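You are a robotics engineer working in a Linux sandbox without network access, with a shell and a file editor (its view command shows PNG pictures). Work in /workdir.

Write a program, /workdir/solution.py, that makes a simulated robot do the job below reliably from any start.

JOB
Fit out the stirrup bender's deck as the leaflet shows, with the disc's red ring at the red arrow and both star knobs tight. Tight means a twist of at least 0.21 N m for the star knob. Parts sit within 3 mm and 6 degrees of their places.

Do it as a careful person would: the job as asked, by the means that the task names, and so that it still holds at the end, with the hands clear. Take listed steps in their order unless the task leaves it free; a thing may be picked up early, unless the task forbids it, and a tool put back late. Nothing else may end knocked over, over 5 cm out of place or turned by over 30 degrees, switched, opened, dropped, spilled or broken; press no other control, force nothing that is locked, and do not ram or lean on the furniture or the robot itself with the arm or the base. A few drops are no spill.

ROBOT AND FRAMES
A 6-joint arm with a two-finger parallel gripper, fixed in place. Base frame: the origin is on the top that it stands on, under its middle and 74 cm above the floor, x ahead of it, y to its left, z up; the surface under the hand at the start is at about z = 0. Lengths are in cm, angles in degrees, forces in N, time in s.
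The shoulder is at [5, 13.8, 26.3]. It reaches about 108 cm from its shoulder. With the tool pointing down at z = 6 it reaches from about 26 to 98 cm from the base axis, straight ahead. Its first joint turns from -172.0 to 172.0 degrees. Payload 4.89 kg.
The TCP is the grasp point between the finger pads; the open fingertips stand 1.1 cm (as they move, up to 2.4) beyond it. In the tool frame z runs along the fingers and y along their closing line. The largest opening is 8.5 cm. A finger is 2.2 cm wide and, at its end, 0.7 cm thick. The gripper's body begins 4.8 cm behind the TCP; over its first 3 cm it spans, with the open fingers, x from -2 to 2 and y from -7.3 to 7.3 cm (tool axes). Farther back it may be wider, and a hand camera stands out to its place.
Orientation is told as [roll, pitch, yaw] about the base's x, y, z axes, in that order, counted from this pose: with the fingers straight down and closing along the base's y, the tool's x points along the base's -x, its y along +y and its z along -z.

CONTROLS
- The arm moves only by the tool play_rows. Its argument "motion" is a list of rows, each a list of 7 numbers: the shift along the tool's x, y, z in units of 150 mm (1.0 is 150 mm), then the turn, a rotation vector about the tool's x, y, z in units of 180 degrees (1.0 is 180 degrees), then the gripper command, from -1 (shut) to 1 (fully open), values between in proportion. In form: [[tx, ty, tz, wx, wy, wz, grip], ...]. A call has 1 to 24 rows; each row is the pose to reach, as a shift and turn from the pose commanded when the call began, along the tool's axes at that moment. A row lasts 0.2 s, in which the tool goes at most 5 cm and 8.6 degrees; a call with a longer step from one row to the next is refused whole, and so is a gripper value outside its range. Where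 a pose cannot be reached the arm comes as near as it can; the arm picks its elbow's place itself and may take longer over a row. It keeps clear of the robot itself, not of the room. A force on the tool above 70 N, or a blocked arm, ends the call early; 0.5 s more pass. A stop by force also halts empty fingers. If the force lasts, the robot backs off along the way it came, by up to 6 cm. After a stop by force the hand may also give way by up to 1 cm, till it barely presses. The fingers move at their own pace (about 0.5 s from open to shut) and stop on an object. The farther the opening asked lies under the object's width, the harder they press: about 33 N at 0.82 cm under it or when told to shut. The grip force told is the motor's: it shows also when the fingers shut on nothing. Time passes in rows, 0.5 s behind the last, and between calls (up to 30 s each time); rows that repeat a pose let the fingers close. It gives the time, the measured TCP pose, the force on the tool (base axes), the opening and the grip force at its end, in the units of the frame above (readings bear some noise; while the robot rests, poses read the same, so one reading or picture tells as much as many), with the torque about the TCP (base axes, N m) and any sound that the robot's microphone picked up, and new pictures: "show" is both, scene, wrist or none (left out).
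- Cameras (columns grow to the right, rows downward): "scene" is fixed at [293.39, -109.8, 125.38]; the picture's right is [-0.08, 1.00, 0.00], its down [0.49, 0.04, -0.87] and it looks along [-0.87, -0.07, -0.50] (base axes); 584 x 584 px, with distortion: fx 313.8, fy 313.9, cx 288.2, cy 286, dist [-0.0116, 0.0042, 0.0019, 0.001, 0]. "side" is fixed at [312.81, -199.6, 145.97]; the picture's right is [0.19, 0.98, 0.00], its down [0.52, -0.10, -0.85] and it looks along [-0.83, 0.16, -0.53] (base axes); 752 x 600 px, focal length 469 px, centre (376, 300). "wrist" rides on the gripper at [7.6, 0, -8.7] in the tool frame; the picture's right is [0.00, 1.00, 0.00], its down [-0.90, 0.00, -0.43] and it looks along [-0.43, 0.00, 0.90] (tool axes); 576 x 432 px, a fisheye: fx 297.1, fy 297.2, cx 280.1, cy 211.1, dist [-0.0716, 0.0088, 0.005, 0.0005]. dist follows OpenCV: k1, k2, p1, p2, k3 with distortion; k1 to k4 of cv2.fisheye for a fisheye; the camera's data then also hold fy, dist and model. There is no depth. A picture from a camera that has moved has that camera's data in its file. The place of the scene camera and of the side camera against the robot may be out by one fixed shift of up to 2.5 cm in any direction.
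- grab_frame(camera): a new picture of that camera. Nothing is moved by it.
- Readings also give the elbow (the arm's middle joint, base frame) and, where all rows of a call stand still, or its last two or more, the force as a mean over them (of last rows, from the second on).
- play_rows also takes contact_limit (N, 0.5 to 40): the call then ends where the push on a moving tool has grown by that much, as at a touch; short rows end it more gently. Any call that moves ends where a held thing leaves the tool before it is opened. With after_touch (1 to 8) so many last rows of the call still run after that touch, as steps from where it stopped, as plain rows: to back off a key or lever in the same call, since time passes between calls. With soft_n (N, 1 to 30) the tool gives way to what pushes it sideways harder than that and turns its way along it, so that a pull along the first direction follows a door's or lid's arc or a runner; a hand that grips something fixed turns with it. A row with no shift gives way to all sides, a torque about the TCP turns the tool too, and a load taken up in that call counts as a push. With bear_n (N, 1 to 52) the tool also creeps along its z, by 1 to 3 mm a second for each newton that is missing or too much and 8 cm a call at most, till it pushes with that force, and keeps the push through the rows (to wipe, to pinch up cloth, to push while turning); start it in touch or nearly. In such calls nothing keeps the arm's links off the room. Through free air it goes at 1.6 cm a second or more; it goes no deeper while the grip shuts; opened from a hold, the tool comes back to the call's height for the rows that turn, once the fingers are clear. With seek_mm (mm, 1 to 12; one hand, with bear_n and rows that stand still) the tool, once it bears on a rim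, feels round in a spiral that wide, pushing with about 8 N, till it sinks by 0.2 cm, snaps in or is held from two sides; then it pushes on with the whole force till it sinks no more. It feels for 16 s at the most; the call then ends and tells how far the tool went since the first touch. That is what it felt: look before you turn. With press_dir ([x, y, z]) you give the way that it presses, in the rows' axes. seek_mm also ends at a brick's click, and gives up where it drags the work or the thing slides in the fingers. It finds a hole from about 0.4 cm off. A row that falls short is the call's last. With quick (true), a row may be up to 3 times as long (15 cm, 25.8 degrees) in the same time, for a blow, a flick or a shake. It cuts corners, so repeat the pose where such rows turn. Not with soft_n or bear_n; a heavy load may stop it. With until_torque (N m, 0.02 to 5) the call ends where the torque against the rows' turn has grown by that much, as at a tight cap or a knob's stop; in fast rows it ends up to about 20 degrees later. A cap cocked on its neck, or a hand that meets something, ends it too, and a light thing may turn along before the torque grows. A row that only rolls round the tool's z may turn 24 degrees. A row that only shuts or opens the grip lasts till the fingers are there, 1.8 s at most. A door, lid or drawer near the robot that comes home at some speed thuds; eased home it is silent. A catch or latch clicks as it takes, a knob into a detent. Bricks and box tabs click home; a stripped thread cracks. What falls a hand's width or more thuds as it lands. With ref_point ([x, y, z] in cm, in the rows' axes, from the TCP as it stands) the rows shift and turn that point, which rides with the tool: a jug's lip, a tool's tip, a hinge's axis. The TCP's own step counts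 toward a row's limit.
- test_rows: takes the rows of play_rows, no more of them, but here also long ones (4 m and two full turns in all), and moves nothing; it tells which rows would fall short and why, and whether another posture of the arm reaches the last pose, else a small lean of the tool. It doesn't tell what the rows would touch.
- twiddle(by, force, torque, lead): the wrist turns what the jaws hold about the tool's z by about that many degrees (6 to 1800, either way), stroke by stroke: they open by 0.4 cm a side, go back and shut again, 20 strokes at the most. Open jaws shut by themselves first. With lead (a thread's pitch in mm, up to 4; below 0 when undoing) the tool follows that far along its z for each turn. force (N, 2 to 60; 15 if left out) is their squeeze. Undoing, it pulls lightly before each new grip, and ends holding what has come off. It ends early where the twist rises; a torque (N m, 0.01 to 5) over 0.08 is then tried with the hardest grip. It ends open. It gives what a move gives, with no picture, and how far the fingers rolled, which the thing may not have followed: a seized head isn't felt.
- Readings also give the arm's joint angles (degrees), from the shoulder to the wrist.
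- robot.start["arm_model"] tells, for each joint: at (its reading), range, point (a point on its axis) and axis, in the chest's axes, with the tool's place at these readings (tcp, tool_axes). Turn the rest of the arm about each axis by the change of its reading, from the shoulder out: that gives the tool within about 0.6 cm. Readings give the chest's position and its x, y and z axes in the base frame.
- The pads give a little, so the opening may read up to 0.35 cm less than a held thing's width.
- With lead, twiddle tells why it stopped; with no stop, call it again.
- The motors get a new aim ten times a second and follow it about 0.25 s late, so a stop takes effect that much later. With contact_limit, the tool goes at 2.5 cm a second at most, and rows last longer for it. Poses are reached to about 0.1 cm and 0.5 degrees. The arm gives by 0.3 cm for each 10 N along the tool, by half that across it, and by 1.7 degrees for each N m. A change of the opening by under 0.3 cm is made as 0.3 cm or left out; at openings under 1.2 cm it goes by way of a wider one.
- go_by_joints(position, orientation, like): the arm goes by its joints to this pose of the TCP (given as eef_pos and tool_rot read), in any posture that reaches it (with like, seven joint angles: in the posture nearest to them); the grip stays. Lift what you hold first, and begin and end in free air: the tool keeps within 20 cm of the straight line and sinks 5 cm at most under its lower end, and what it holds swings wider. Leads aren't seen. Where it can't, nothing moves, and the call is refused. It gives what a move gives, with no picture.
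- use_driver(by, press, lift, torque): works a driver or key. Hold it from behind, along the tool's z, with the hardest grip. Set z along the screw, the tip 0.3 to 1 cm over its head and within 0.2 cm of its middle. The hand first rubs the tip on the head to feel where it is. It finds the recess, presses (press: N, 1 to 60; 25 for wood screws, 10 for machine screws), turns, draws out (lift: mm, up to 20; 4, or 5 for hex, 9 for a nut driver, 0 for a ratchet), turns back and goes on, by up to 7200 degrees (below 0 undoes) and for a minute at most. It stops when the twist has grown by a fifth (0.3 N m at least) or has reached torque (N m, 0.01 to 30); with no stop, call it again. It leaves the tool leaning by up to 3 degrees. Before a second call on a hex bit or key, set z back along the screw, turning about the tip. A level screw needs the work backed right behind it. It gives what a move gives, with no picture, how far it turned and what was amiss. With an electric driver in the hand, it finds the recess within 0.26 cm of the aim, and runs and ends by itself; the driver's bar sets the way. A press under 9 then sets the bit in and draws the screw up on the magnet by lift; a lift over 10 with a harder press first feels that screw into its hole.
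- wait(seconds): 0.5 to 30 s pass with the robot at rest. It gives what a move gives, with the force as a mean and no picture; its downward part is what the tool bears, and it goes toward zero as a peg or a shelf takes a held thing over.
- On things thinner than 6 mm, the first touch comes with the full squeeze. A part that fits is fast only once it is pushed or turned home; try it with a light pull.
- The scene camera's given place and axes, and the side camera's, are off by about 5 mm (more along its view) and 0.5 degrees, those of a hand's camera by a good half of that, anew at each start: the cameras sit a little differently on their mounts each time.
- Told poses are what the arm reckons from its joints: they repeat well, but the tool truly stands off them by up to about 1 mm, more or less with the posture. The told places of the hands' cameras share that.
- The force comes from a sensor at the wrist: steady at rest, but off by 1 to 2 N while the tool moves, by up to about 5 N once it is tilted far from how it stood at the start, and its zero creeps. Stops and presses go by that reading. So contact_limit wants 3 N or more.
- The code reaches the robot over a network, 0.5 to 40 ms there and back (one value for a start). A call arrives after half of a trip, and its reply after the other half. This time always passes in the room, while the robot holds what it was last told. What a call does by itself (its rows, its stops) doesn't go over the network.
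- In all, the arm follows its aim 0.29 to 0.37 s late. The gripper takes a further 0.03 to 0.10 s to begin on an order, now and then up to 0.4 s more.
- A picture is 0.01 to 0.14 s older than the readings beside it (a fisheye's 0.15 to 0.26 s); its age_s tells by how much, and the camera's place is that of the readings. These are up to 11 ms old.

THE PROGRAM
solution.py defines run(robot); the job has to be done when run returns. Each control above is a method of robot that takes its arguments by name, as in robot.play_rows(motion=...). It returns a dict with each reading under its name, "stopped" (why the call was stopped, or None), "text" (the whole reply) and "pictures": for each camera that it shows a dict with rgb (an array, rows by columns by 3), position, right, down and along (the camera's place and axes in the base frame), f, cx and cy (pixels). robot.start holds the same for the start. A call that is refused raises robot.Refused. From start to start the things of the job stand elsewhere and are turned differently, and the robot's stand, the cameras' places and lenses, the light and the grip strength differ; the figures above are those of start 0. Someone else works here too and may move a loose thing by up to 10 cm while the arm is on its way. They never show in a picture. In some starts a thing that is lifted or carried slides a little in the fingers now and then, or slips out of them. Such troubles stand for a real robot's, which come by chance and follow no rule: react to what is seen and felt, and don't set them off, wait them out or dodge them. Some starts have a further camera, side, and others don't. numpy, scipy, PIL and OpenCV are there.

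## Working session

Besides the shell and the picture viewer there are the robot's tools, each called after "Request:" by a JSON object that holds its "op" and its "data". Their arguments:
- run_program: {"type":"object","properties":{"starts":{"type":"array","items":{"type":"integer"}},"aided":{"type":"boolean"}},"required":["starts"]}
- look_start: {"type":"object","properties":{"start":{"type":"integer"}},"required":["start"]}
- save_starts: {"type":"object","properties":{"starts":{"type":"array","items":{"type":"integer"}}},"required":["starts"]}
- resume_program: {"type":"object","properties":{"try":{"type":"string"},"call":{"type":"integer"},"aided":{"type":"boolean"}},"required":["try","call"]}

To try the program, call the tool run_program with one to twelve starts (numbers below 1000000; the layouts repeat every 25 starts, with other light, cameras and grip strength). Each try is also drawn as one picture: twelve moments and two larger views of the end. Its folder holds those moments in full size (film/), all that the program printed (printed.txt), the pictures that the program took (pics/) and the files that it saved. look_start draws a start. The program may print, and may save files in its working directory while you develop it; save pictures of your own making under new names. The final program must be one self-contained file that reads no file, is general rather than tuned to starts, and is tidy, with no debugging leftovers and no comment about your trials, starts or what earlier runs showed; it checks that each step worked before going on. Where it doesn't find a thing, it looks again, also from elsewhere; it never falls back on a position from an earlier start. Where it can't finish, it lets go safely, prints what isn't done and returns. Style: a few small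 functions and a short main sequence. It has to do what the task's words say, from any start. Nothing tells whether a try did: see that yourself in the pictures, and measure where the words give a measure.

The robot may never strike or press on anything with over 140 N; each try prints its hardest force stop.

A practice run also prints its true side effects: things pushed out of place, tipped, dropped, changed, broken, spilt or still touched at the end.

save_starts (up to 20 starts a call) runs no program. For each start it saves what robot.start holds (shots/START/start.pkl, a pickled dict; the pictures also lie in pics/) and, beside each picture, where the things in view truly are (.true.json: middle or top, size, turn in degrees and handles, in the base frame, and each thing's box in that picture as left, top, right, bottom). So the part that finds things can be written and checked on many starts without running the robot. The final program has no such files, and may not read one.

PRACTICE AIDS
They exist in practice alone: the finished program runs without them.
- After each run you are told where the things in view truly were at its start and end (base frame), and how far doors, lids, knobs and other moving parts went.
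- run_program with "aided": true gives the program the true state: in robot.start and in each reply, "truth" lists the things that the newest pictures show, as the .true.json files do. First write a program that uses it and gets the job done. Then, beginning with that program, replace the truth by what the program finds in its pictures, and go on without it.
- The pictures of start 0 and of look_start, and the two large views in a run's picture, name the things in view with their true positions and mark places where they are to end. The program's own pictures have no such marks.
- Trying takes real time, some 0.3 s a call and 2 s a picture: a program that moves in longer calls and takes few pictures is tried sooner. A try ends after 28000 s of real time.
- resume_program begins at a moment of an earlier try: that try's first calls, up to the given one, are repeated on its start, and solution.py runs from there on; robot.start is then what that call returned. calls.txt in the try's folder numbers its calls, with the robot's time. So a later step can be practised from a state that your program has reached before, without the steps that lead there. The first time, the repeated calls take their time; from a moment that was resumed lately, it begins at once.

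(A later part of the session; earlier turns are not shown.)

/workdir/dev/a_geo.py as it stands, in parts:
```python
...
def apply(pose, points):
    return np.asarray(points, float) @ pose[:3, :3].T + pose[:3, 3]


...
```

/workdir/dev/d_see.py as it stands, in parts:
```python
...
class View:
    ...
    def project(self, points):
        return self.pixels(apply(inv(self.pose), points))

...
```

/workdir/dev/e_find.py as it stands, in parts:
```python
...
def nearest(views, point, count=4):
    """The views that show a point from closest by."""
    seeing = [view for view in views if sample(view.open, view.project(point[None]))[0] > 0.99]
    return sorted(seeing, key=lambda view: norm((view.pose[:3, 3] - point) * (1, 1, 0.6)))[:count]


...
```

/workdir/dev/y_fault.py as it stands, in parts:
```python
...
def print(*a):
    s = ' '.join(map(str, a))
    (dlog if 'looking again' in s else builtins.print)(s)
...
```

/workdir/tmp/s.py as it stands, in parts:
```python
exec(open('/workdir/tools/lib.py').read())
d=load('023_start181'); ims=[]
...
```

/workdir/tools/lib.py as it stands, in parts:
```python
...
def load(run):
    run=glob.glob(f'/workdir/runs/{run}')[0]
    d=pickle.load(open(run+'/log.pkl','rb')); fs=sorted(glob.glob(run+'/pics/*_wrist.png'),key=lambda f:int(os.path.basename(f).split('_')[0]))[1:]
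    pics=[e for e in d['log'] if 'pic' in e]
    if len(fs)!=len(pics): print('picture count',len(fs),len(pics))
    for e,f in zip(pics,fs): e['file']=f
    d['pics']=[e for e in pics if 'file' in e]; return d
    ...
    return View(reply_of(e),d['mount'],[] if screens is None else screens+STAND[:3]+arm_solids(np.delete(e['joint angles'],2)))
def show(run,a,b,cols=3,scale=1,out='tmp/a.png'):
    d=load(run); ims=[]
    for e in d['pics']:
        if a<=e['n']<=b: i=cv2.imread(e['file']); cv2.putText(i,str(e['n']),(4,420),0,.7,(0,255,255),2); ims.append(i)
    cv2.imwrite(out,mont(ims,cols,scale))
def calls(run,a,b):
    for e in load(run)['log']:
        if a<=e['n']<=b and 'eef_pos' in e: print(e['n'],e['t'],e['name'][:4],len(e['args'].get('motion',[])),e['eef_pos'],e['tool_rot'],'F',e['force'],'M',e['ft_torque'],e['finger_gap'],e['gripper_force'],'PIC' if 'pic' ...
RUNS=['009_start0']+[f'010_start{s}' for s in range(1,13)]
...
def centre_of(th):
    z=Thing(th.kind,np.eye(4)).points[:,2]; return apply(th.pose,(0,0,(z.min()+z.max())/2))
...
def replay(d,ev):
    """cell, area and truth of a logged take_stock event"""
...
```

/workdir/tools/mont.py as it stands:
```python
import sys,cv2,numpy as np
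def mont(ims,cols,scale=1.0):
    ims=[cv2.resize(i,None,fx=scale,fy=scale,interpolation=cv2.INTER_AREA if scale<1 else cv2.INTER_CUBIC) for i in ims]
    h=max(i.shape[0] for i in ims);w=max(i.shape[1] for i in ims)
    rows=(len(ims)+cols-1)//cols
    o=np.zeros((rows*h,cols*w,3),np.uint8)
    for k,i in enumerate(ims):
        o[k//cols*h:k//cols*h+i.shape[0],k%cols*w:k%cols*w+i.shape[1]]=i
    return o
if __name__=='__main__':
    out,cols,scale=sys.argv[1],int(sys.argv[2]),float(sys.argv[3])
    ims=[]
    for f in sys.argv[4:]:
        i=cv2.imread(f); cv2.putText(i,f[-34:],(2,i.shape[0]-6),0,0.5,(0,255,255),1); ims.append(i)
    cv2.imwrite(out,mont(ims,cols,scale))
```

Request:
{"op": "run_program", "data": {"starts": [37,38,39,40,41,43,44,45,46,48], "aided": true}}

```text
start 37: the program ran to its end; ended at 2029 s after 1080 calls; force stops 0; side effects: none; picture: runs/024_start37/film.png
truly, at the start (base frame, cm): thrust washer middle [36.3, -30.2, 1.4], turned -109.0 degrees; bending disc middle [14.9, -29.7, 2.5], turned -16.0 degrees; centre sleeve middle [40.1, -42.4, 1.3], turned 155.0 degrees; angle stop peg middle [42.8, -58.8, 2.2], turned -144.0 degrees; small pin bar middle [42.5, -18.6, 0.8], turned -114.0 degrees; collar pin middle [18.3, -70.1, 2.4], turned -12.0 degrees; feed roller middle [40.2, -82.3, 1.8], turned -13.0 degrees; small pin bar middle [27.3, -6.7, 0.8], turned -48.0 degrees; collar pin middle [23.6, -76.0, 2.4], turned -130.0 degrees; pin roller middle [27.6, -68.2, 1.3], turned -156.0 degrees; feed roller middle [45.1, -83.4, 1.8], turned -13.0 degrees; star knob middle [13.1, -86.5, 1.1], turned 136.0 degrees; star knob middle [25.9, -96.3, 1.1], turned -3.0 degrees; washer rest middle [36.3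, -30.2, 0.6], turned -109.0 degrees
truly, at the end (base frame, cm): bending disc middle [27.5, -54.0, 5.9], turned -90.0 degrees; centre sleeve middle [30.8, -49.0, 4.3], turned 24.0 degrees; angle stop peg middle [33.9, -54.0, 3.7], turned -160.0 degrees; small pin bar middle [27.5, -61.6, 3.8], turned -90.0 degrees; collar pin middle [24.2, -54.0, 5.9], turned 44.0 degrees; pin roller middle [24.2, -46.5, 6.1], turned 8.0 degrees; feed roller middle [27.4, -67.7, 3.6], turned 90.0 degrees; small pin bar middle [27.5, -46.4, 3.8], turned -90.0 degrees; collar pin middle [24.2, -46.4, 5.9], turned -129.0 degrees; pin roller middle [24.2, -54.0, 6.1], turned -105.0 degrees; feed roller middle [27.5, -40.3, 3.6], turned 90.0 degrees; star knob middle [33.7, -61.6, 5.7], turned 133.0 degrees; star knob middle [33.7, -46.4, 5.7], turned 1.0 degrees; pin holder middle [30.5, -81.0, 0.8], turned -90.0 degrees; roller rest middle [42.7, -82.9, 1.0], turned -103.0 degrees
FAILED centre sleeve 782 the centre sleeve could not be found
The deck is fitted out and both knobs are tight.
1703s 1080 calls
VERDICT [('centre sleeve', 6.28)] 0.11

start 38: the program ran to its end; ended at 725 s after 469 calls; force stops 0; side effects: none; picture: runs/024_start38/film.png
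truly, at the start (base frame, cm): thrust washer middle [52.3, 12.4, 1.4], turned -73.0 degrees; bending disc middle [33.2, -0.6, 2.5], turned 51.0 degrees; centre sleeve middle [61.7, 3.2, 1.3], turned 124.0 degrees; angle stop peg middle [73.9, -8.2, 2.2], turned -28.0 degrees; small pin bar middle [31.4, 16.6, 0.8], turned -37.0 degrees; collar pin middle [48.9, -26.7, 2.4], turned -74.0 degrees; pin roller middle [58.9, -53.7, 1.3], turned 178.0 degrees; feed roller middle [75.3, -21.9, 1.8], turned 44.0 degrees; small pin bar middle [12.3, 23.2, 0.8], turned 74.0 degrees; collar pin middle [65.1, -0.7, 2.4], turned -161.0 degrees; pin roller middle [81.1, -31.6, 1.3], turned 39.0 degrees; feed roller middle [78.8, -18.4, 1.8], turned 44.0 degrees; star knob middle [91.5, -20.8, 1.1], turned -27.0 degrees; star knob middle [78.9, -46.6, 1.1], turned 54.0 degrees; pin holder middle [71.8, -28.6, 0.8], turned -45.0 degrees
truly, at the end (base frame, cm): bending disc middle [50.5, -11.7, 5.9], turned -46.0 degrees; centre sleeve middle [61.7, 3.2, 1.3], turned 124.0 degrees; angle stop peg middle [73.9, -8.2, 2.2], turned -28.0 degrees; small pin bar middle [59.7, -0.4, 2.7], turned -135.0 degrees; collar pin middle [48.9, -26.7, 2.4], turned -74.0 degrees; pin roller middle [58.9, -53.7, 1.3], turned 178.0 degrees; feed roller middle [75.3, -21.9, 1.8], turned 44.0 degrees; small pin bar middle [45.2, -6.3, 3.8], turned 135.0 degrees; collar pin middle [68.6, 1.2, 0.7], turned -14.0 degrees; feed roller middle [78.8, -18.4, 1.8], turned 44.0 degrees; star knob middle [91.5, -20.8, 1.1], turned -27.0 degrees; bending deck leaflet middle [73.2, 13.6, 13.3], turned -44.0 degrees; roller rest middle [77.0, -20.2, 1.0], turned -46.0 degrees; washer rest middle [52.3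, 12.4, 0.6], turned -73.0 degrees; pin holder middle [71.8, -28.6, 0.8], turned -45.0 degrees
FAILED pin bar 469 the pin bar could not be fitted
Stopped: the pin bar could not be fitted. Not fitted: pin bar, star knob, star knob, feed roller, feed roller, stop peg, centre sleeve, collar pin, collar pin, pin roller, pin roller
860s 469 calls
VERDICT [('pin bar', 15.19), ('star knob', 46.22), ('star knob', 32.55), ('feed roller', 39.81), ('feed roller', 15.15), ('stop peg', 18.9), ('centre sleeve', 19.18), ('collar pin', 13.16), ('collar pin', 19.35), ('pin roller', 37.58), ('pin roller', 44.87)] 0.1

start 39: the program ran to its end; ended at 1975 s after 1118 calls; force stops 1, the hardest at 70 N; side effects: none; picture: runs/024_start39/film.png
truly, at the start (base frame, cm): thrust washer middle [36.4, -13.8, 1.4], turned -82.0 degrees; bending disc middle [23.3, -20.5, 2.5], turned 16.0 degrees; centre sleeve middle [47.4, -6.2, 1.3], turned 113.0 degrees; small pin bar middle [29.9, -5.7, 0.8], turned -34.0 degrees; collar pin middle [69.9, -31.3, 2.4], turned -175.0 degrees; pin roller middle [61.2, -17.0, 1.3], turned 23.0 degrees; feed roller middle [78.0, -37.7, 1.8], turned 59.0 degrees; small pin bar middle [28.5, 20.0, 0.8], turned 50.0 degrees; pin roller middle [76.6, -24.2, 1.3], turned 110.0 degrees; feed roller middle [80.6, -33.4, 1.8], turned 59.0 degrees; star knob middle [85.5, -43.5, 1.1], turned 157.0 degrees; star knob middle [91.9, -38.1, 1.1], turned -123.0 degrees; washer rest middle [36.4, -13.8, 0.6], turned -82.0 degrees
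truly, at the end (base frame, cm): bending disc middle [50.6, -25.8, 5.9], turned -44.0 degrees; centre sleeve middle [50.6, -25.8, 6.1], turned 94.0 degrees; angle stop peg middle [55.1, -21.3, 3.7], turned -156.0 degrees; small pin bar middle [56.0, -31.1, 3.8], turned 135.0 degrees; collar pin middle [42.8, -22.8, 5.9], turned 118.0 degrees; pin roller middle [42.8, -22.8, 6.1], turned 8.0 degrees; feed roller middle [40.9, -16.1, 3.6], turned -45.0 degrees; small pin bar middle [45.2, -20.5, 3.8], turned -45.0 degrees; collar pin middle [48.2, -28.2, 5.9], turned 158.0 degrees; pin roller middle [48.2, -28.2, 6.1], turned -61.0 degrees; feed roller middle [60.2, -35.5, 3.6], turned -45.0 degrees; star knob middle [49.6, -16.1, 5.7], turned 151.0 degrees; star knob middle [58.1, -16.6, 1.4], turned -54.0 degrees; pin holder middle [71.8, -42.8, 0.8], turned -45.0 degrees; washer rest middle [36.4, -13.8, 0.6], turned -82.0 degrees; roller rest middle [79.2, -35.6, 1.0], turned -31.0 degrees
FAILED star knob 612 the star knob could not be found
The deck is fitted out and both knobs are tight.
1943s 1118 calls
VERDICT [('star knob', 11.3)] 0.12

start 40: the program ran to its end; ended at 2699 s after 1430 calls; force stops 0; side effects: none; picture: runs/024_start40/film.png
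truly, at the start (base frame, cm): thrust washer middle [19.3, 37.8, 1.4], turned 20.0 degrees; bending disc middle [23.6, 21.6, 2.5], turned 54.0 degrees; centre sleeve middle [33.9, 41.1, 1.3], turned 40.0 degrees; small pin bar middle [10.1, 47.6, 0.8], turned 161.0 degrees; collar pin middle [55.8, 46.8, 2.4], turned 122.0 degrees; pin roller middle [53.8, 11.7, 1.3], turned -72.0 degrees; feed roller middle [70.2, 41.1, 1.8], turned 83.0 degrees; small pin bar middle [26.5, 39.0, 0.8], turned 1.0 degrees; pin roller middle [49.2, 44.8, 1.3], turned 137.0 degrees; feed roller middle [70.8, 46.1, 1.8], turned 83.0 degrees; bending deck leaflet middle [42.1, 60.9, 13.3], turned 2.0 degrees; washer rest middle [19.3, 37.8, 0.6], turned 20.0 degrees
truly, at the end (base frame, cm): bending disc middle [44.1, 27.5, 5.9], turned 0.0 degrees; centre sleeve middle [44.1, 27.5, 6.1], turned -1.0 degrees; angle stop peg middle [48.9, 25.7, 3.7], turned -23.0 degrees; small pin bar middle [36.4, 27.5, 3.8], turned 180.0 degrees; collar pin middle [36.4, 24.2, 5.9], turned 135.0 degrees; pin roller middle [44.1, 24.2, 6.1], turned -119.0 degrees; feed roller middle [57.7, 27.4, 3.6], turned 179.0 degrees; small pin bar middle [51.6, 27.6, 3.8], turned 0.0 degrees; collar pin middle [44.1, 24.2, 5.9], turned -9.0 degrees; pin roller middle [36.4, 24.2, 6.1], turned 148.0 degrees; feed roller middle [30.3, 27.5, 3.6], turned 0.0 degrees; star knob middle [36.4, 33.7, 5.7], turned 171.0 degrees; star knob middle [51.6, 33.7, 5.7], turned 26.0 degrees; pin holder middle [70.9, 29.5, 0.8], turned -4.0 degrees; roller rest middle [70.8, 44.7, 1.0], turned -5.0 degrees; washer rest middle [19.4, 37.8, 0.6], turned 20.0 degrees
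FAILED stop peg 808 the stop peg could not be fitted
The deck is fitted out and both knobs are tight.
2613s 1430 calls
VERDICT [('stop peg', 9.6)] 0.17

start 41: the program ran to its end; ended at 4885 s after 2670 calls; force stops 0; side effects: none; picture: runs/024_start41/film.png
truly, at the start (base frame, cm): thrust washer middle [26.3, 28.4, 1.4], turned -35.0 degrees; bending disc middle [38.1, 12.2, 2.5], turned 54.0 degrees; centre sleeve middle [5.9, 39.0, 1.3], turned 53.0 degrees; angle stop peg middle [94.6, 28.8, 2.2], turned -83.0 degrees; small pin bar middle [15.5, 27.6, 0.8], turned -36.0 degrees; collar pin middle [45.6, 40.7, 2.4], turned -80.0 degrees; pin roller middle [93.7, 20.3, 1.3], turned -29.0 degrees; feed roller middle [79.1, 39.5, 1.8], turned 98.0 degrees; small pin bar middle [24.4, 53.0, 0.8], turned 60.0 degrees; collar pin middle [102.1, 29.9, 2.4], turned 73.0 degrees; pin roller middle [89.0, 41.6, 1.3], turned -80.0 degrees; feed roller middle [78.5, 44.5, 1.8], turned 98.0 degrees; star knob middle [80.5, 1.9, 1.1], turned 36.0 degrees; bending deck leaflet middle [57.5, 62.6, 13.3], turned 0.0 degrees; washer rest middle [26.3, 28.4, 0.6], turned -35.0 degrees
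truly, at the end (base frame, cm): bending disc middle [54.0, 27.5, 5.9], turned 0.0 degrees; centre sleeve middle [56.2, -1.0, 1.5], turned 164.0 degrees; angle stop peg middle [54.0, 33.9, 3.7], turned -139.0 degrees; small pin bar middle [61.6, 27.4, 3.8], turned 0.0 degrees; collar pin middle [54.1, 24.2, 5.9], turned -39.0 degrees; pin roller middle [46.4, 24.2, 5.9], turned -90.0 degrees; feed roller middle [40.3, 27.5, 3.6], turned -180.0 degrees; small pin bar middle [46.4, 27.5, 3.8], turned -180.0 degrees; collar pin middle [64.7, 24.4, 2.2], turned 154.0 degrees; pin roller middle [65.2, 29.8, 1.1], turned -2.0 degrees; feed roller middle [67.7, 27.5, 3.6], turned 180.0 degrees; star knob middle [46.4, 33.7, 5.7], turned 58.0 degrees; star knob middle [61.6, 33.7, 5.7], turned 88.0 degrees; pin holder middle [81.4, 30.0, 0.8], turned 2.0 degrees; roller rest middle [78.8, 42.0, 1.0], turned 8.0 degrees; washer rest middle [26.3, 28.4, 0.6], turned -35.0 degrees
FAILED centre sleeve 1019 the centre sleeve could not be fitted
FAILED collar pin 2327 the collar pin could not be fitted
FAILED pin roller 2570 the pin roller could not be fitted
The deck is fitted out and both knobs are tight.
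4452s 2670 calls
VERDICT [('centre sleeve', 28.94), ('collar pin', 7.7), ('pin roller', 7.6)] 0.18

start 43: the program ran to its end; ended at 1968 s after 1080 calls; force stops 0; side effects: none; picture: runs/024_start43/film.png
truly, at the start (base frame, cm): thrust washer middle [33.0, 11.8, 1.4], turned -50.0 degrees; bending disc middle [26.3, -15.8, 2.5], turned -116.0 degrees; centre sleeve middle [44.7, 11.8, 1.3], turned 116.0 degrees; angle stop peg middle [51.7, -24.9, 2.2], turned -173.0 degrees; small pin bar middle [10.9, 20.6, 0.8], turned -13.0 degrees; collar pin middle [61.9, -1.6, 2.4], turned 159.0 degrees; pin roller middle [38.0, -17.7, 1.3], turned 23.0 degrees; feed roller middle [67.9, -12.3, 1.8], turned 41.0 degrees; small pin bar middle [27.1, 42.5, 0.8], turned 97.0 degrees; collar pin middle [50.9, -28.8, 2.4], turned -142.0 degrees; pin roller middle [59.1, -6.8, 1.3], turned 31.0 degrees; feed roller middle [71.6, -9.0, 1.8], turned 41.0 degrees; star knob middle [82.8, -15.4, 1.1], turned -45.0 degrees; star knob middle [64.3, -35.0, 1.1], turned 57.0 degrees; bending deck leaflet middle [66.3, 16.6, 13.3], turned -46.0 degrees
truly, at the end (base frame, cm): bending disc middle [43.5, -4.6, 5.9], turned -45.0 degrees; centre sleeve middle [43.4, -4.6, 6.1], turned 120.0 degrees; angle stop peg middle [48.0, -0.1, 3.7], turned 132.0 degrees; small pin bar middle [48.8, -10.0, 3.8], turned -45.0 degrees; collar pin middle [41.1, -6.9, 5.9], turned -34.0 degrees; pin roller middle [41.1, -6.9, 6.1], turned -25.0 degrees; feed roller middle [53.2, -14.3, 3.6], turned -45.0 degrees; small pin bar middle [38.1, 0.8, 3.8], turned 135.0 degrees; collar pin middle [35.8, -1.5, 5.9], turned -125.0 degrees; pin roller middle [35.8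, -1.5, 6.1], turned 0.0 degrees; feed roller middle [33.8, 5.1, 3.6], turned 135.0 degrees; star knob middle [53.2, -5.6, 5.7], turned -72.0 degrees; star knob middle [42.5, 5.2, 5.7], turned 74.0 degrees; pin holder middle [64.8, -21.5, 0.8], turned -45.0 degrees; roller rest middle [70.0, -10.4, 1.0], turned -49.0 degrees; washer rest middle [33.0, 11.8, 0.6], turned -50.0 degrees
The deck is fitted out and both knobs are tight.
1719s 1080 calls
VERDICT ok 0.11

start 44: the program ran to its end; ended at 533 s after 370 calls; force stops 0; side effects: none; picture: runs/024_start44/film.png
truly, at the start (base frame, cm): thrust washer middle [23.9, 42.0, 1.4], turned -23.0 degrees; bending disc middle [19.5, 17.4, 2.5], turned 79.0 degrees; centre sleeve middle [29.9, 18.1, 1.3], turned 96.0 degrees; small pin bar middle [-4.4, 44.6, 0.8], turned -128.0 degrees; collar pin middle [49.1, 40.8, 2.4], turned 21.0 degrees; pin roller middle [53.8, 7.9, 1.3], turned 107.0 degrees; feed roller middle [60.1, 38.7, 1.8], turned 112.0 degrees; small pin bar middle [10.5, 32.8, 0.8], turned -121.0 degrees; collar pin middle [35.0, 48.1, 2.4], turned -87.0 degrees; pin roller middle [41.8, 13.3, 1.3], turned 108.0 degrees; feed roller middle [58.2, 43.3, 1.8], turned 112.0 degrees; washer rest middle [23.9, 42.0, 0.6], turned -23.0 degrees; bending deck leaflet middle [47.0, 61.0, 13.3], turned 0.0 degrees
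truly, at the end (base frame, cm): bending disc middle [44.1, 27.5, 5.9], turned 1.0 degrees; centre sleeve middle [29.9, 18.1, 1.3], turned 96.0 degrees; angle stop peg middle [80.9, 19.2, 2.2], turned -130.0 degrees; small pin bar middle [26.5, 36.5, 1.1], turned 158.0 degrees; pin roller middle [53.8, 7.9, 1.3], turned 107.0 degrees; feed roller middle [60.1, 38.7, 1.8], turned 112.0 degrees; small pin bar middle [10.5, 32.8, 0.8], turned -121.0 degrees; collar pin middle [35.0, 48.1, 2.4], turned -87.0 degrees; pin roller middle [41.8, 13.3, 1.3], turned 108.0 degrees; feed roller middle [58.2, 43.3, 1.8], turned 112.0 degrees; star knob middle [71.1, 13.4, 1.1], turned -114.0 degrees; star knob middle [73.4, 19.6, 1.1], turned -180.0 degrees; washer rest middle [24.0, 42.0, 0.6], turned -23.0 degrees; bending deck leaflet middle [47.0, 61.0, 13.3], turned 0.0 degrees; roller rest middle [59.2, 40.9, 1.0], turned 22.0 degrees; pin holder middle [71.0, 30.5, 0.8], turned 0.0 degrees
FAILED pin bar 370 the pin bar could not be fitted
Stopped: the pin bar could not be fitted. Not fitted: pin bar, pin bar, star knob, star knob, feed roller, feed roller, stop peg, centre sleeve, collar pin, collar pin, pin roller, pin roller
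621s 370 calls
VERDICT [('pin bar', 13.76), ('pin bar', 26.91), ('star knob', 39.75), ('star knob', 26.25), ('feed roller', 31.81), ('feed roller', 11.63), ('stop peg', 39.63), ('centre sleeve', 17.65), ('collar pin', 17.72), ('collar pin', 21.16), ('pin roller', 12.07), ('pin roller', 12.97)] 0.1

start 45: the program ran to its end; ended at 1912 s after 1088 calls; force stops 0; side effects: none; picture: runs/024_start45/film.png
truly, at the start (base frame, cm): thrust washer middle [10.6, 34.1, 1.4], turned 3.0 degrees; bending disc middle [8.6, 18.3, 2.5], turned 58.0 degrees; centre sleeve middle [47.2, 39.6, 1.3], turned -148.0 degrees; angle stop peg middle [67.9, 21.7, 2.2], turned -17.0 degrees; small pin bar middle [12.3, 45.3, 0.8], turned -65.0 degrees; collar pin middle [34.8, 9.8, 2.4], turned 84.0 degrees; pin roller middle [42.6, 10.4, 1.3], turned 46.0 degrees; feed roller middle [60.2, 40.9, 1.8], turned 107.0 degrees; small pin bar middle [-15.2, 42.4, 0.8], turned 114.0 degrees; collar pin middle [50.9, 25.9, 2.4], turned 37.0 degrees; pin roller middle [49.2, 46.1, 1.3], turned 25.0 degrees; feed roller middle [58.7, 45.6, 1.8], turned 107.0 degrees; star knob middle [51.5, 19.1, 1.1], turned 128.0 degrees; star knob middle [77.5, 21.0, 1.1], turned -52.0 degrees; pin holder middle [61.0, 30.5, 0.8], turned 0.0 degrees; roller rest middle [59.5, 43.2, 1.0], turned 17.0 degrees
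truly, at the end (base frame, cm): 
FAILED star knob 616 the star knob could not be found
The deck is fitted out and both knobs are tight.
1749s 1088 calls

start 46: the program ran to its end; ended at 3250 s after 1693 calls; force stops 0; side effects: none; picture: runs/024_start46/film.png
truly, at the start (base frame, cm): thrust washer middle [25.5, 22.8, 1.4], turned 23.0 degrees; bending disc middle [36.3, 5.6, 2.5], turned 59.0 degrees; angle stop peg middle [66.3, 23.5, 2.2], turned 9.0 degrees; small pin bar middle [15.3, 29.8, 0.8], turned 3.0 degrees; collar pin middle [42.3, 47.3, 2.4], turned 123.0 degrees; feed roller middle [57.4, 39.9, 1.8], turned 62.0 degrees; small pin bar middle [1.3, 24.7, 0.8], turned 15.0 degrees; collar pin middle [69.6, 36.1, 2.4], turned 102.0 degrees; pin roller middle [47.4, 15.8, 1.3], turned -124.0 degrees; feed roller middle [59.8, 44.3, 1.8], turned 62.0 degrees; washer rest middle [25.5, 22.8, 0.6], turned 23.0 degrees
truly, at the end (base frame, cm): bending disc middle [44.0, 27.5, 5.9], turned 0.0 degrees; centre sleeve middle [44.0, 27.5, 6.1], turned -179.0 degrees; angle stop peg middle [44.0, 33.9, 3.7], turned -70.0 degrees; small pin bar middle [51.6, 27.5, 3.8], turned 0.0 degrees; collar pin middle [44.0, 24.2, 5.9], turned 168.0 degrees; pin roller middle [44.0, 24.1, 6.1], turned 113.0 degrees; feed roller middle [57.7, 27.5, 3.6], turned -180.0 degrees; small pin bar middle [36.4, 27.5, 3.8], turned 0.0 degrees; collar pin middle [38.1, 26.2, 5.1], turned 77.0 degrees; pin roller middle [36.4, 24.2, 5.9], turned -90.0 degrees; feed roller middle [30.3, 27.5, 3.6], turned 0.0 degrees; star knob middle [51.6, 33.7, 5.7], turned 152.0 degrees; star knob middle [36.4, 33.7, 5.7], turned -102.0 degrees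; pin holder middle [71.0, 30.5, 0.8], turned 0.0 degrees; roller rest middle [58.4, 42.1, 1.0], turned -24.0 degrees; washer rest middle [21.8, 20.8, 0.6], turned 45.0 degrees
FAILED collar pin 1567 the collar pin could not be fitted
The deck is fitted out and both knobs are tight.
3039s 1693 calls
VERDICT [('collar pin', 2.77)] 0.19

start 48: the program ran to its end; ended at 1920 s after 1027 calls; force stops 0; side effects: none; picture: runs/024_start48/film.png
truly, at the start (base frame, cm): thrust washer middle [39.9, 2.8, 1.4], turned -44.0 degrees; bending disc middle [40.7, -30.8, 2.5], turned -132.0 degrees; centre sleeve middle [66.2, -9.4, 1.3], turned 20.0 degrees; angle stop peg middle [69.2, -50.1, 2.2], turned -169.0 degrees; small pin bar middle [40.0, 23.6, 0.8], turned 73.0 degrees; pin roller middle [49.3, -33.2, 1.3], turned -169.0 degrees; feed roller middle [83.2, -29.3, 1.8], turned 24.0 degrees; small pin bar middle [58.3, 2.6, 0.8], turned -129.0 degrees; pin roller middle [59.0, -46.1, 1.3], turned 99.0 degrees; feed roller middle [87.8, -27.3, 1.8], turned 24.0 degrees; star knob middle [78.6, -49.3, 1.1], turned 165.0 degrees; star knob middle [75.1, -58.1, 1.1], turned 116.0 degrees
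truly, at the end (base frame, cm): bending disc middle [57.6, -18.8, 5.9], turned -45.0 degrees; centre sleeve middle [57.6, -18.8, 6.1], turned -9.0 degrees; angle stop peg middle [62.2, -14.2, 3.7], turned 115.0 degrees; small pin bar middle [52.3, -13.3, 3.8], turned 135.0 degrees; collar pin middle [55.3, -21.1, 5.9], turned 79.0 degrees; pin roller middle [49.9, -15.7, 6.1], turned -165.0 degrees; feed roller middle [67.3, -28.3, 3.6], turned 135.0 degrees; small pin bar middle [63.0, -24.1, 3.8], turned -45.0 degrees; collar pin middle [49.9, -15.7, 5.9], turned 151.0 degrees; pin roller middle [55.4, -21.1, 6.1], turned -172.0 degrees; feed roller middle [47.8, -9.2, 3.6], turned -45.0 degrees; star knob middle [67.4, -19.7, 5.7], turned -153.0 degrees; star knob middle [56.6, -9.0, 5.7], turned 121.0 degrees; pin holder middle [78.6, -36.1, 0.8], turned -41.0 degrees; roller rest middle [85.9, -28.3, 1.0], turned -66.0 degrees; washer rest middle [39.9, 2.8, 0.6], turned -44.0 degrees
The deck is fitted out and both knobs are tight.
1632s 1027 calls
VERDICT ok 0.2
```

```bash
cd /workdir; python3 - <<'E'
exec(open('/workdir/tools/lib.py').read())
n=0
for f in sorted(glob.glob('runs/0[12]*/log.pkl')):
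    d=pickle.load(open(f,'rb'))
    if d.get('deck') is None: continue
    t0=None; n+=1; o=[]
    for e in d['log']:
        if 'eef_pos' not in e: continue
        if e['gripper_force']>25 and t0 is None: t0=e['t']; w=e['finger_gap']
        if 'left the tool' in (e.get('stopped') or ''):
            p=apply(inv(d['deck']),e['eef_pos']); o.append(f"w{w:.1f} {e['t']-t0:.0f}s ({p[0]:.0f},{p[1]:.0f},{p[2]:.0f})"+'*'*int(abs(p[0])<17 and abs(p[1])<12))
        if e['gripper_force']<25: t0=None
    if o: print(f[5:-8].replace('_start',':'),'; '.join(o),end=' | ')
print(n)
E
```

```text
010:10 w4.6 1s (-25,7,5); w2.2 1s (-39,12,5); w2.0 3s (25,12,12) | 010:3 w2.2 7s (1,6,12)*; w3.0 2s (-43,15,9) | 010:4 w4.6 1s (-20,14,5); w3.0 3s (-10,19,10) | Traceback (most recent call last):
  File "<stdin>", line 11, in <module>
TypeError: unsupported operand type(s) for -: 'float' and 'NoneType'
```

```bash
cd /workdir; cat > tools/v_fail.py <<'E'
# v_fail.py RUN:call:name ... : the best picture of that thing after the call
exec(open('/workdir/tools/lib.py').read())
ims=[]
for a in sys.argv[1:]:
    r,n,name=a.split(':'); d=load(r); n=int(n)
    ev=[e for e in d['events'] if e['n']>=n][0]; cell,area,T=replay(d,ev)
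    X=[t for t in T if name in t['name'] and not any(norm(centre_of(o)-t['centre'])<.6 for o in cell.fixed+cell.loose)]
    c=np.array(X[0]['centre']) if X else ev['frame'][:3,3]
    print(a,ev['n'],[(apply(inv(d['deck']),t['centre']).round(1).tolist(),t['tilt']) for t in X])
    for v in nearest(area.views,c,2):
        p=v.project(c[None])[0]; s=2.0 if 'bar' not in name else 1.3
        im=cv2.warpAffine(np.asarray(v.lens['rgb'])[...,::-1],np.array([[s,0,140-s*p[0]],[0,s,140-s*p[1]]]),(280,280),flags=cv2.INTER_CUBIC)
        cv2.putText(im,a[9:],(2,14),0,.5,(0,0,0),3);cv2.putText(im,a[9:],(2,14),0,.5,(255,255,255),1); ims.append(im)
cv2.imwrite('tmp/a.png',mont(ims,6 if len(ims)>4 else 4,1))
E
for s in 37 38 39 40 41 44 45 46; do echo -n "$s: "; awk '/INJECT/{l=$1" "$3" "$4" "$5" "$6" "$7} /fill .* RAISED/{printf "%s || ", l}' runs/024_start$s/dev.txt; echo; done; grep -c INJECT runs/024*/dev.txt | awk -F: '{s+=$2} END{print s}'
```

```text
37: [534] centre sleeve@[-1.56 1.49 12.83]t15 15 || 
38: [266] pin bar@[-3.39 7.06 11.65]t9 10 || 
39: [316] star knob@[-6.31 4.38 10.77]t13 13 || 
40: [605] stop peg@[ 7.94 -0.84 10.68]t4 || 
41: [606] centre sleeve@[-5.52 4.58 12.64]t4 4 || [1041] collar pin@[ 7.79 -0.71 11.27]t24 || [2345] pin roller@[10.66 0.39 13.53]t15 15 || 
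44: [135] pin bar@[-16.77 9.01 9.67]t7 7 || 
45: [288] star knob@[-4.02 6.92 10.74]t8 8 || 
46: [906] collar pin@[-3.25 -1.93 12.85]t5 5 || 
56
```

```bash
cd /workdir; cat > tools/slips.py <<'E'
exec(open('/workdir/tools/lib.py').read())
n=0;N=0;M=0
for f in sorted(glob.glob('runs/0[12]*/log.pkl')):
    d=pickle.load(open(f,'rb'))
    if d.get('deck') is None: continue
    t0=0; n+=1; o=[]; held=False
    for e in d['log']:
        if 'eef_pos' not in e: continue
        if e['gripper_force']>20 and not held: t0=e['t']; w=e['finger_gap']
        held=e['gripper_force']>20
        if 'left the tool' in (e.get('stopped') or ''):
            p=apply(inv(d['deck']),e['eef_pos']); k=int(abs(p[0])<17 and abs(p[1])<12); N+=1; M+=k; o.append(f"w{w:.1f} {e['t']-t0:.0f}s z{p[2]:.0f}"+'*'*k)
    if o: print(f[5:-8].replace('_start',':'),'; '.join(o),end=' | ')
print(n,N,M)
E
python3 tools/slips.py; python3 tools/v_fail.py 024_start37:534:sleeve 024_start38:266:bar 024_start39:316:knob 024_start40:605:peg 024_start41:606:sleeve 024_start41:1041:collar 024_start41:2345:'pin roller' 024_start44:135:bar 024_start45:288:knob 024_start46:906:collar
```

```text
010:10 w4.6 1s z5; w2.2 1s z5; w2.0 3s z12 | 010:3 w2.2 7s z12*; w3.0 2s z9 | 010:4 w4.6 1s z5; w3.0 3s z10 | 010:6 w1.0 3s z12* | 010:7 w4.6 6s z12* | 010:8 w1.0 3s z12; w2.2 3s z11 | 010:9 w1.6 2s z10 | 011:17 w4.4 3s z7 | 013:15 w2.1 8s z13* | 013:18 w4.6 4s z11; w1.4 8s z15* | 013:19 w2.8 2s z5 | 013:21 w2.2 8s z14* | 013:24 w2.1 4s z11 | 013:5 w2.1 3s z8 | 014:13 w1.0 44s z4* | 014:15 w2.0 38s z4 | 014:18 w2.2 6s z11; w2.0 2s z5; w2.2 6s z12* | 014:22 w1.0 3s z7; w2.2 3s z10; w2.1 23s z4 | 014:7 w2.2 3s z11 | 016:21 w1.4 3s z12; w2.2 3s z11* | 016:22 w1.6 6s z12* | 016:27 w2.0 7s z11 | 016:31 w2.0 40s z4 | 016:33 w4.5 1s z5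 | 016:36 w2.2 3s z9 | 023:105 w1.9 40s z4* | 023:110 w1.9 45s z4 | 023:115 w3.0 52s z10 | 023:135 w0.0 0s z4; w0.0 0s z5; w1.0 5s z12 | 023:180 w1.0 0s z4 | 023:181 w4.5 7s z10* | 024:38 w2.2 8s z10 | 024:39 w1.4 106s z4 | 024:40 w4.8 2s z10*; w4.7 2s z9*; w2.5 1s z7*; w2.5 3s z10* | 024:43 w2.2 3s z9 | 024:45 w1.6 3s z12; w1.0 8s z17 | 024:48 w1.4 4s z10; w1.0 15s z10; w2.2 3s z10 | 73 56 16
024_start37:534:sleeve 554 [([-5.0, 3.3, 4.3], 0)]
024_start38:266:bar 286 [([-1.5, 14.4, 2.7], 82)]
024_start39:316:knob 336 [([0.2, 8.0, 4.1], 180)]
024_start40:605:peg 625 [([4.9, -1.8, 3.7], 90)]
024_start41:606:sleeve 626 [([-3.0, 24.2, 1.5], 90)]
024_start41:1041:collar 1061 [([10.8, -3.0, 2.2], 32)]
024_start41:2345:pin roller 2365 [([11.2, 2.3, 1.1], 90)]
024_start44:135:bar 157 [([-16.2, 8.8, 1.1], 90)]
024_start45:288:knob 308 [([-4.4, 4.1, 4.1], 180)]
024_start46:906:collar 926 [([-3.3, -2.1, 7.0], 0)]
```

View /workdir/tmp/a.png

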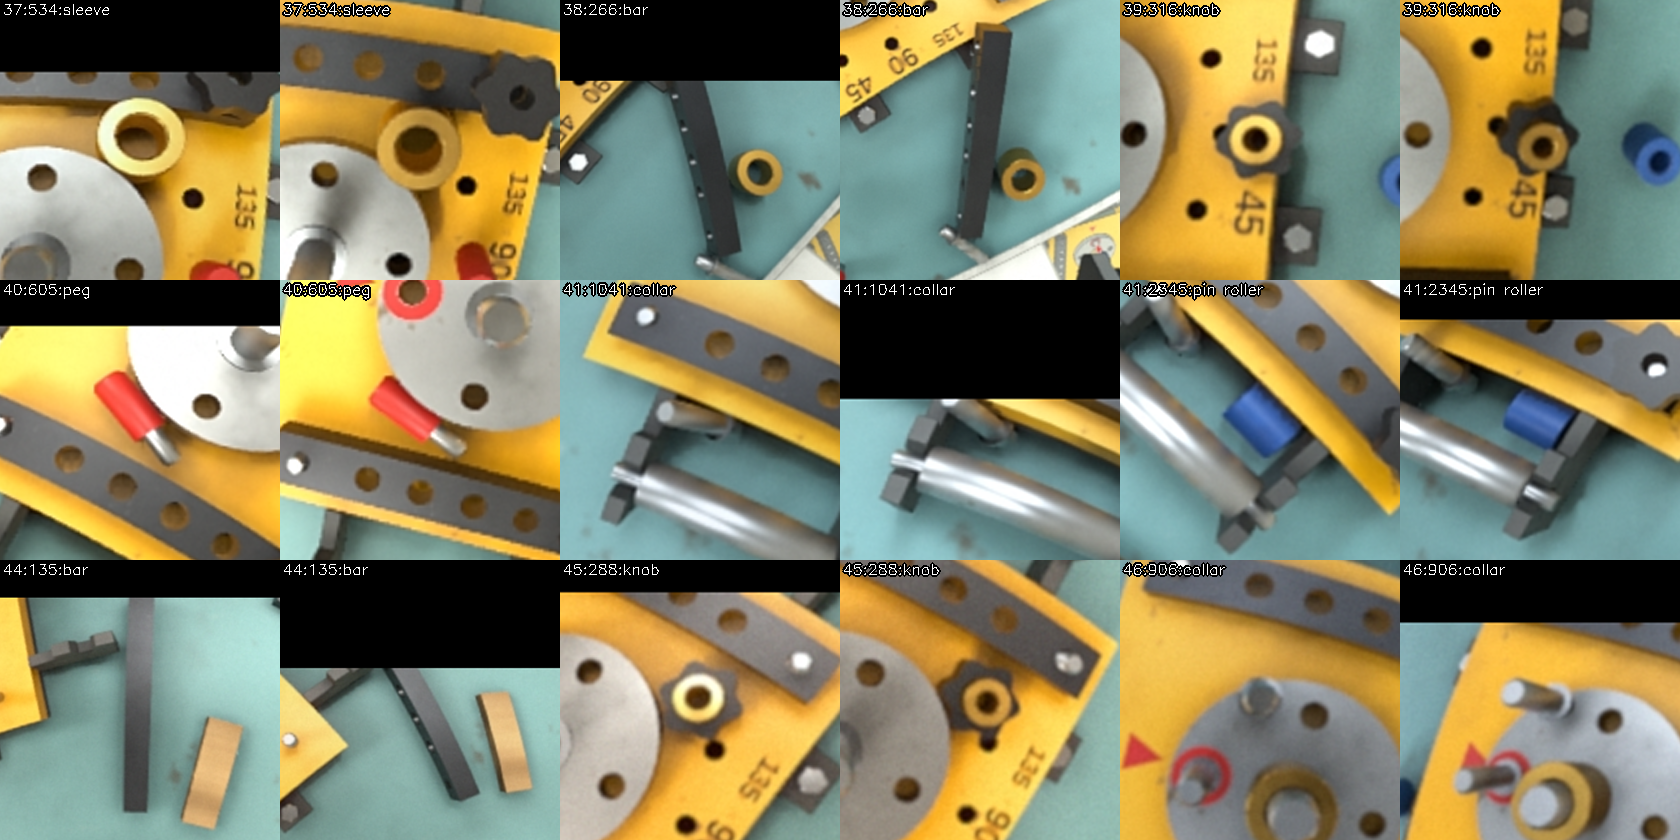

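```bash
cd /workdir; t(){ echo "== $1"; grep -v "plan_move\|free_hand\|survey\|search_near\| insert " runs/024_start$1/dev.txt | sed -n "/^\[$2\] INJECT/,\$p" | head -$3 | sed -E 's/(locate [a-z ]+)@[^>]*->[a-z ]+/\1/; s/ [0-9]+s$//' | cut -c1-140; }; t 37 534 3; t 38 266 8; t 39 316 14; t 40 605 6; t 44 135 6; t 45 288 4; t 46 906 22; t 41 606 30
```

```text
== 37
[534] INJECT centre sleeve@[-1.56 1.49 12.83]t15 15
[537] centre sleeve: injected slip; looking again
[554] find centre sleeve True -> None
== 38
[266] INJECT pin bar@[-3.39 7.06 11.65]t9 10
[269] pin bar: injected slip; looking again
[286] find pin bar True -> pin bar@[-1.46 14.47 2.6 ]t98 true-est [-0.05 -0.01 0.1 ] tilt 82
[286] find collar pin True -> collar pin@[ 3.77 21.83 0.68]t94 true-est [-0.05 0.07 0.02] tilt 94
[289] locate pin bar@[-1.6 14.25 2.6 ]t98 true-est [0.21 0.04 0.1 ] tilt 82
[289] plan_aside pin bar@[-1.6 14.25 2.6 ]t98 -> None
[289] plan_rake pin bar@[-1.6 14.25 2.6 ]t98 1.50 -> None
[289] rake_out pin bar@[-1.6 14.25 2.6 ]t98 RAISED the fingers cannot get at the pin bar
== 39
[316] INJECT star knob@[-6.31 4.38 10.77]t13 13
[319] screw_on 0.80 RAISED injected slip
[319] star knob: injected slip; looking again
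[336] find star knob True -> None
[366] find star knob True -> None
[396] find star knob True -> None
[418] find star knob True -> None
[422] locate star knob@[37.2 12.17 1.54]t0 true-est [0.04 0.02 0.01] tilt 0
[434] check_hold -> star knob@[37.2 12.25 9.55]t0 true-est [-0.01 -0.03 0. ] tilt 0
[434] pick_up star knob@[37.2 12.17 1.54]t0 grasp(l0 w3.2 c0) ->
[437] check_hold -> star knob@[-7.63 6.08 9.96]t0 true-est [ 0.05 0.03 -0.01] tilt 0
[440] lower -> star knob@[-7.6 6.21 6.87]t0
[443] screw_on 0.80 ->
[446] is_seated star knob@[-7.6 6.2 6.15]t0 -> True
== 40
[605] INJECT stop peg@[ 7.94 -0.84 10.68]t4 4
[608] stop peg: injected slip; looking again
[625] find stop peg True -> stop peg@[ 4.61 -2.54 3.7 ]t90 true-est [0.03 0.03 0. ] tilt 90
[628] locate stop peg@[ 4.64 -2.51 3.7 ]t90 true-est [ 0.01 -0. 0. ] tilt 90
[628] plan_aside stop peg@[ 4.64 -2.51 3.7 ]t90 -> None
[628] plan_rake stop peg@[ 4.64 -2.51 3.7 ]t90 0.30 -> None
== 44
[135] INJECT pin bar@[-16.77 9.01 9.67]t7 7
[138] pin bar: injected slip; looking again
[157] find pin bar True -> pin bar@[-16.08 8.73 1.1 ]t90 true-est [-0.12 0.04 0.01] tilt 90
[160] locate pin bar@[-16.12 8.48 1.1 ]t90 true-est [-0.07 0.29 0.01] tilt 90
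[160] plan_aside pin bar@[-16.12 8.48 1.1 ]t90 -> None
[160] plan_rake pin bar@[-16.12 8.48 1.1 ]t90 1.50 ->
== 45
[288] INJECT star knob@[-4.02 6.92 10.74]t8 8
[291] screw_on 0.80 RAISED injected slip
[291] star knob: injected slip; looking again
[308] find star knob True -> star knob@[-4.43 4.14 3.65]t180 true-est [ 0.03 -0. 0. ] tilt 180
== 46
[906] INJECT collar pin@[-3.25 -1.93 12.85]t5 5
[909] collar pin: injected slip; looking again
[926] find collar pin True -> None
[956] find collar pin True -> None
[986] find collar pin True -> None
[1007] find collar pin True -> None
[1039] find collar pin True -> None
[1069] find collar pin True -> collar pin@[ 4. -13.82 0.67]t94 true-est [-3.97 10.57 5.22] tilt 0
[1072] locate collar pin@[ 3.73 -13.82 0.67]t94 true-est [-3.71 10.57 5.22] tilt 0
[1072] plan_aside collar pin@[ 3.73 -13.82 0.67]t94 -> grasp(l4 w4.6 c48)
[1081] pick_up collar pin@[ 3.73 -13.82 0.67]t94 grasp(l4 w4.6 c48) RAISED the fingers missed the collar pin
[1081] collar pin: the fingers missed the collar pin; looking again
[1100] find collar pin True -> None
[1130] find collar pin True -> None
[1160] find collar pin True -> None
[1181] find collar pin True -> None
[1213] find collar pin True -> None
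[1243] find collar pin True -> collar pin@[ 3.97 -13.83 0.67]t94 true-est [-3.95 10.58 5.23] tilt 0
[1246] locate collar pin@[ 3.72 -13.82 0.67]t94 true-est [-3.69 10.57 5.23] tilt 0
[1246] plan_aside collar pin@[ 3.72 -13.82 0.67]t94 -> grasp(l4 w4.6 c48)
[1251] pick_up collar pin@[ 3.72 -13.82 0.67]t94 grasp(l4 w4.6 c48) RAISED the collar pin is no longer where it was
[1251] collar pin: the collar pin is no longer where it was; looking again
== 41
[606] INJECT centre sleeve@[-5.52 4.58 12.64]t4 4
[609] centre sleeve: injected slip; looking again
[626] find centre sleeve True -> None
[658] find centre sleeve True -> centre sleeve@[-3.09 24.3 1.65]t1 true-est [ 0.12 -0.09 -0.14] tilt 90
[661] locate centre sleeve@[-3.09 24.3 1.65]t1 RAISED the centre sleeve is no longer where it was
[661] centre sleeve: the centre sleeve is no longer where it was; looking again
[675] find centre sleeve True -> centre sleeve@[-3.1 24.13 1.49]t90 true-est [0.13 0.08 0.02] tilt 90
[678] locate centre sleeve@[-2.89 24.48 1.49]t90 true-est [-0.08 -0.26 0.02] tilt 90
[678] plan_aside centre sleeve@[-2.89 24.48 1.49]t90 -> grasp(l47 w3.0 c7)
[690] check_hold -> centre sleeve@[-3.98 17.31 9.49]t90 true-est [ 0.2 -0.2 0.12] tilt 75
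[690] pick_up centre sleeve@[-2.89 24.48 1.49]t90 grasp(l47 w3.0 c7) ->
[694] check_hold -> centre sleeve@[-21.95 15.01 8.23]t180 true-est [-0.13 0.12 0.26] tilt 90
[697] lower -> centre sleeve@[-21.96 15.01 1.48]t180
[704] locate centre sleeve@[-22.2 14.93 1.27]t180 true-est [-0.08 0.1 0.23] tilt 90
[716] check_hold -> centre sleeve@[-22.71 15.01 9.31]t180 true-est [0.33 0.32 0.19] tilt 90
[716] pick_up centre sleeve@[-22.2 14.93 1.27]t180 grasp(l0 w3.0 c0) ->
[719] check_hold -> centre sleeve@[-0.01 -0.04 12.67]t180 true-est [0.42 0.16 0.23] tilt 90
[722] lower 3.60 -> centre sleeve@[-0.01 -0.01 9.63]t180
[724] check_hold -> centre sleeve@[ 0.03 -0.26 9.65]t180 true-est [0.47 0.07 0.25] tilt 90
[728] check_hold -> centre sleeve@[-0.13 0.02 12.39]t180 true-est [0.44 0.09 0.21] tilt 90
[731] lower 3.60 -> centre sleeve@[-0.11 0.02 9.66]t180
[733] check_hold -> centre sleeve@[-0.16 -0.03 9.64]t180 true-est [0.46 0.14 0.26] tilt 90
[734] centre sleeve: the centre sleeve does not go in; looking again
[758] find centre sleeve True -> None
[790] find centre sleeve True -> centre sleeve@[ 0.13 -20.94 1.48]t90 true-est [0.05 0.06 0.02] tilt 90
[793] locate centre sleeve@[ 0.19 -20.89 1.48]t90 true-est [0. 0. 0.02] tilt 90
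[793] plan_aside centre sleeve@[ 0.19 -20.89 1.48]t90 -> grasp(l50 w3.0 c0)
[805] check_hold -> centre sleeve@[ 8.18 -18.81 9.08]t109 true-est [-0.49 -0.19 0.42] tilt 90
[805] pick_up centre sleeve@[ 0.19 -20.89 1.48]t90 grasp(l50 w3.0 c0) ->
[805] lower RAISED there is no free way
```

```bash
cd /workdir; t(){ echo "== $1"; grep -v "plan_move\|free_hand\|survey\|search_near\| insert \|looking again\|pick_up.*-> [0-9]" runs/024_start$1/dev.txt | sed -n "/^\[$2\] /,\$p" | head -$3 | sed -E 's/(locate [a-z ]+)@[^>]*->[a-z ]+/\1/; s/ [0-9]+s$//; s/centre sleeve|star knob|pin bar//g' | cut -c1-130; }; t 45 308 16; t 44 161 14; t 41 806 26; for s in 37 38 39 40 41 43 44 45 46 48; do grep -h "looking again" runs/024_start$s/dev.txt; done | grep -v inject | sed -E 's/^\[[0-9]+\] //; s/stopped in row [0-9]+//' | cut -c1-70 | sort | uniq -c | sort -rn
```

```text
== 45
[308] find  True -> @[-4.43 4.14 3.65]t180 true-est [ 0.03 -0. 0. ] tilt 180
[311] locate @[-4.43 4.14 3.65]t180 true-est [ 0.02 -0.01 0. ] tilt 180
[311] plan_aside @[-4.43 4.14 3.65]t180 -> None
[311] plan_rake @[-4.43 4.14 3.65]t180 1.50 ->
[336] find  True -> None
[367] find  True -> None
[398] find  True -> None
[419] find  True -> None
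[419] rake_out @[-4.43 4.14 3.65]t180 ->
[423] locate @[17.44 -8.38 1.54]t0 true-est [ 0.11 -0.06 0.01] tilt 0
[435] check_hold -> @[17.39 -8.38 9.53]t0 true-est [ 0.06 -0.06 0.02] tilt 0
[438] check_hold -> @[-7.62 6.17 9.99]t0 true-est [0.12 0.07 0.06] tilt 0
[441] lower -> @[-7.57 6.21 6.89]t0
[444] screw_on 0.80 ->
[447] is_seated @[-7.6 6.2 6.15]t0 -> True
[447] fill  ->
== 44
== 41
     21 pin bar: the fingers cannot get at the pin bar; looking again
     20 collar pin: the fingers cannot get at the collar pin; looking again
     11 stop peg: the fingers cannot get at the stop peg; looking again
     11 pin roller: the fingers cannot get at the pin roller; looking again
      9 collar pin: the collar pin is no longer where it was; looking again
      7 pin bar: the fingers met something on the way to the pin bar; looking 
      6 collar pin: the fingers missed the collar pin; looking again
      5 collar pin: the collar pin lies otherwise than it seemed; looking agai
      4 collar pin: : the held thing left the tool; the commanded pose is now 
      3 pin roller: : the held thing left the tool; the commanded pose is now 
      3 feed roller: the fingers met something on the way to the feed roller; 
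      3 centre sleeve: the centre sleeve is no longer where it was; looking ag
      2 star knob: the fingers missed the star knob; looking again
      2 centre sleeve: there is no free way; looking again
      2 centre sleeve: the fingers missed the centre sleeve; looking again
      1 stop peg: the stop peg does not go in; looking again
      1 stop peg: : the held thing left the tool; the commanded pose is now th
      1 star knob: the star knob is no longer where it was; looking again
      1 pin roller: the fingers missed the pin roller; looking again
      1 pin bar: the pin bar lies otherwise than it seemed; looking again
      1 pin bar: : the held thing left the tool; the commanded pose is now the
      1 feed roller: the feed roller does not go in; looking again
      1 collar pin: the fingers met something on the way to the collar pin; lo
      1 centre sleeve: the centre sleeve does not go in; looking again
      1 bending disc: the bending disc is no longer where it was; looking agai
      1 bending disc: : the held thing left the tool; the commanded pose is no
```

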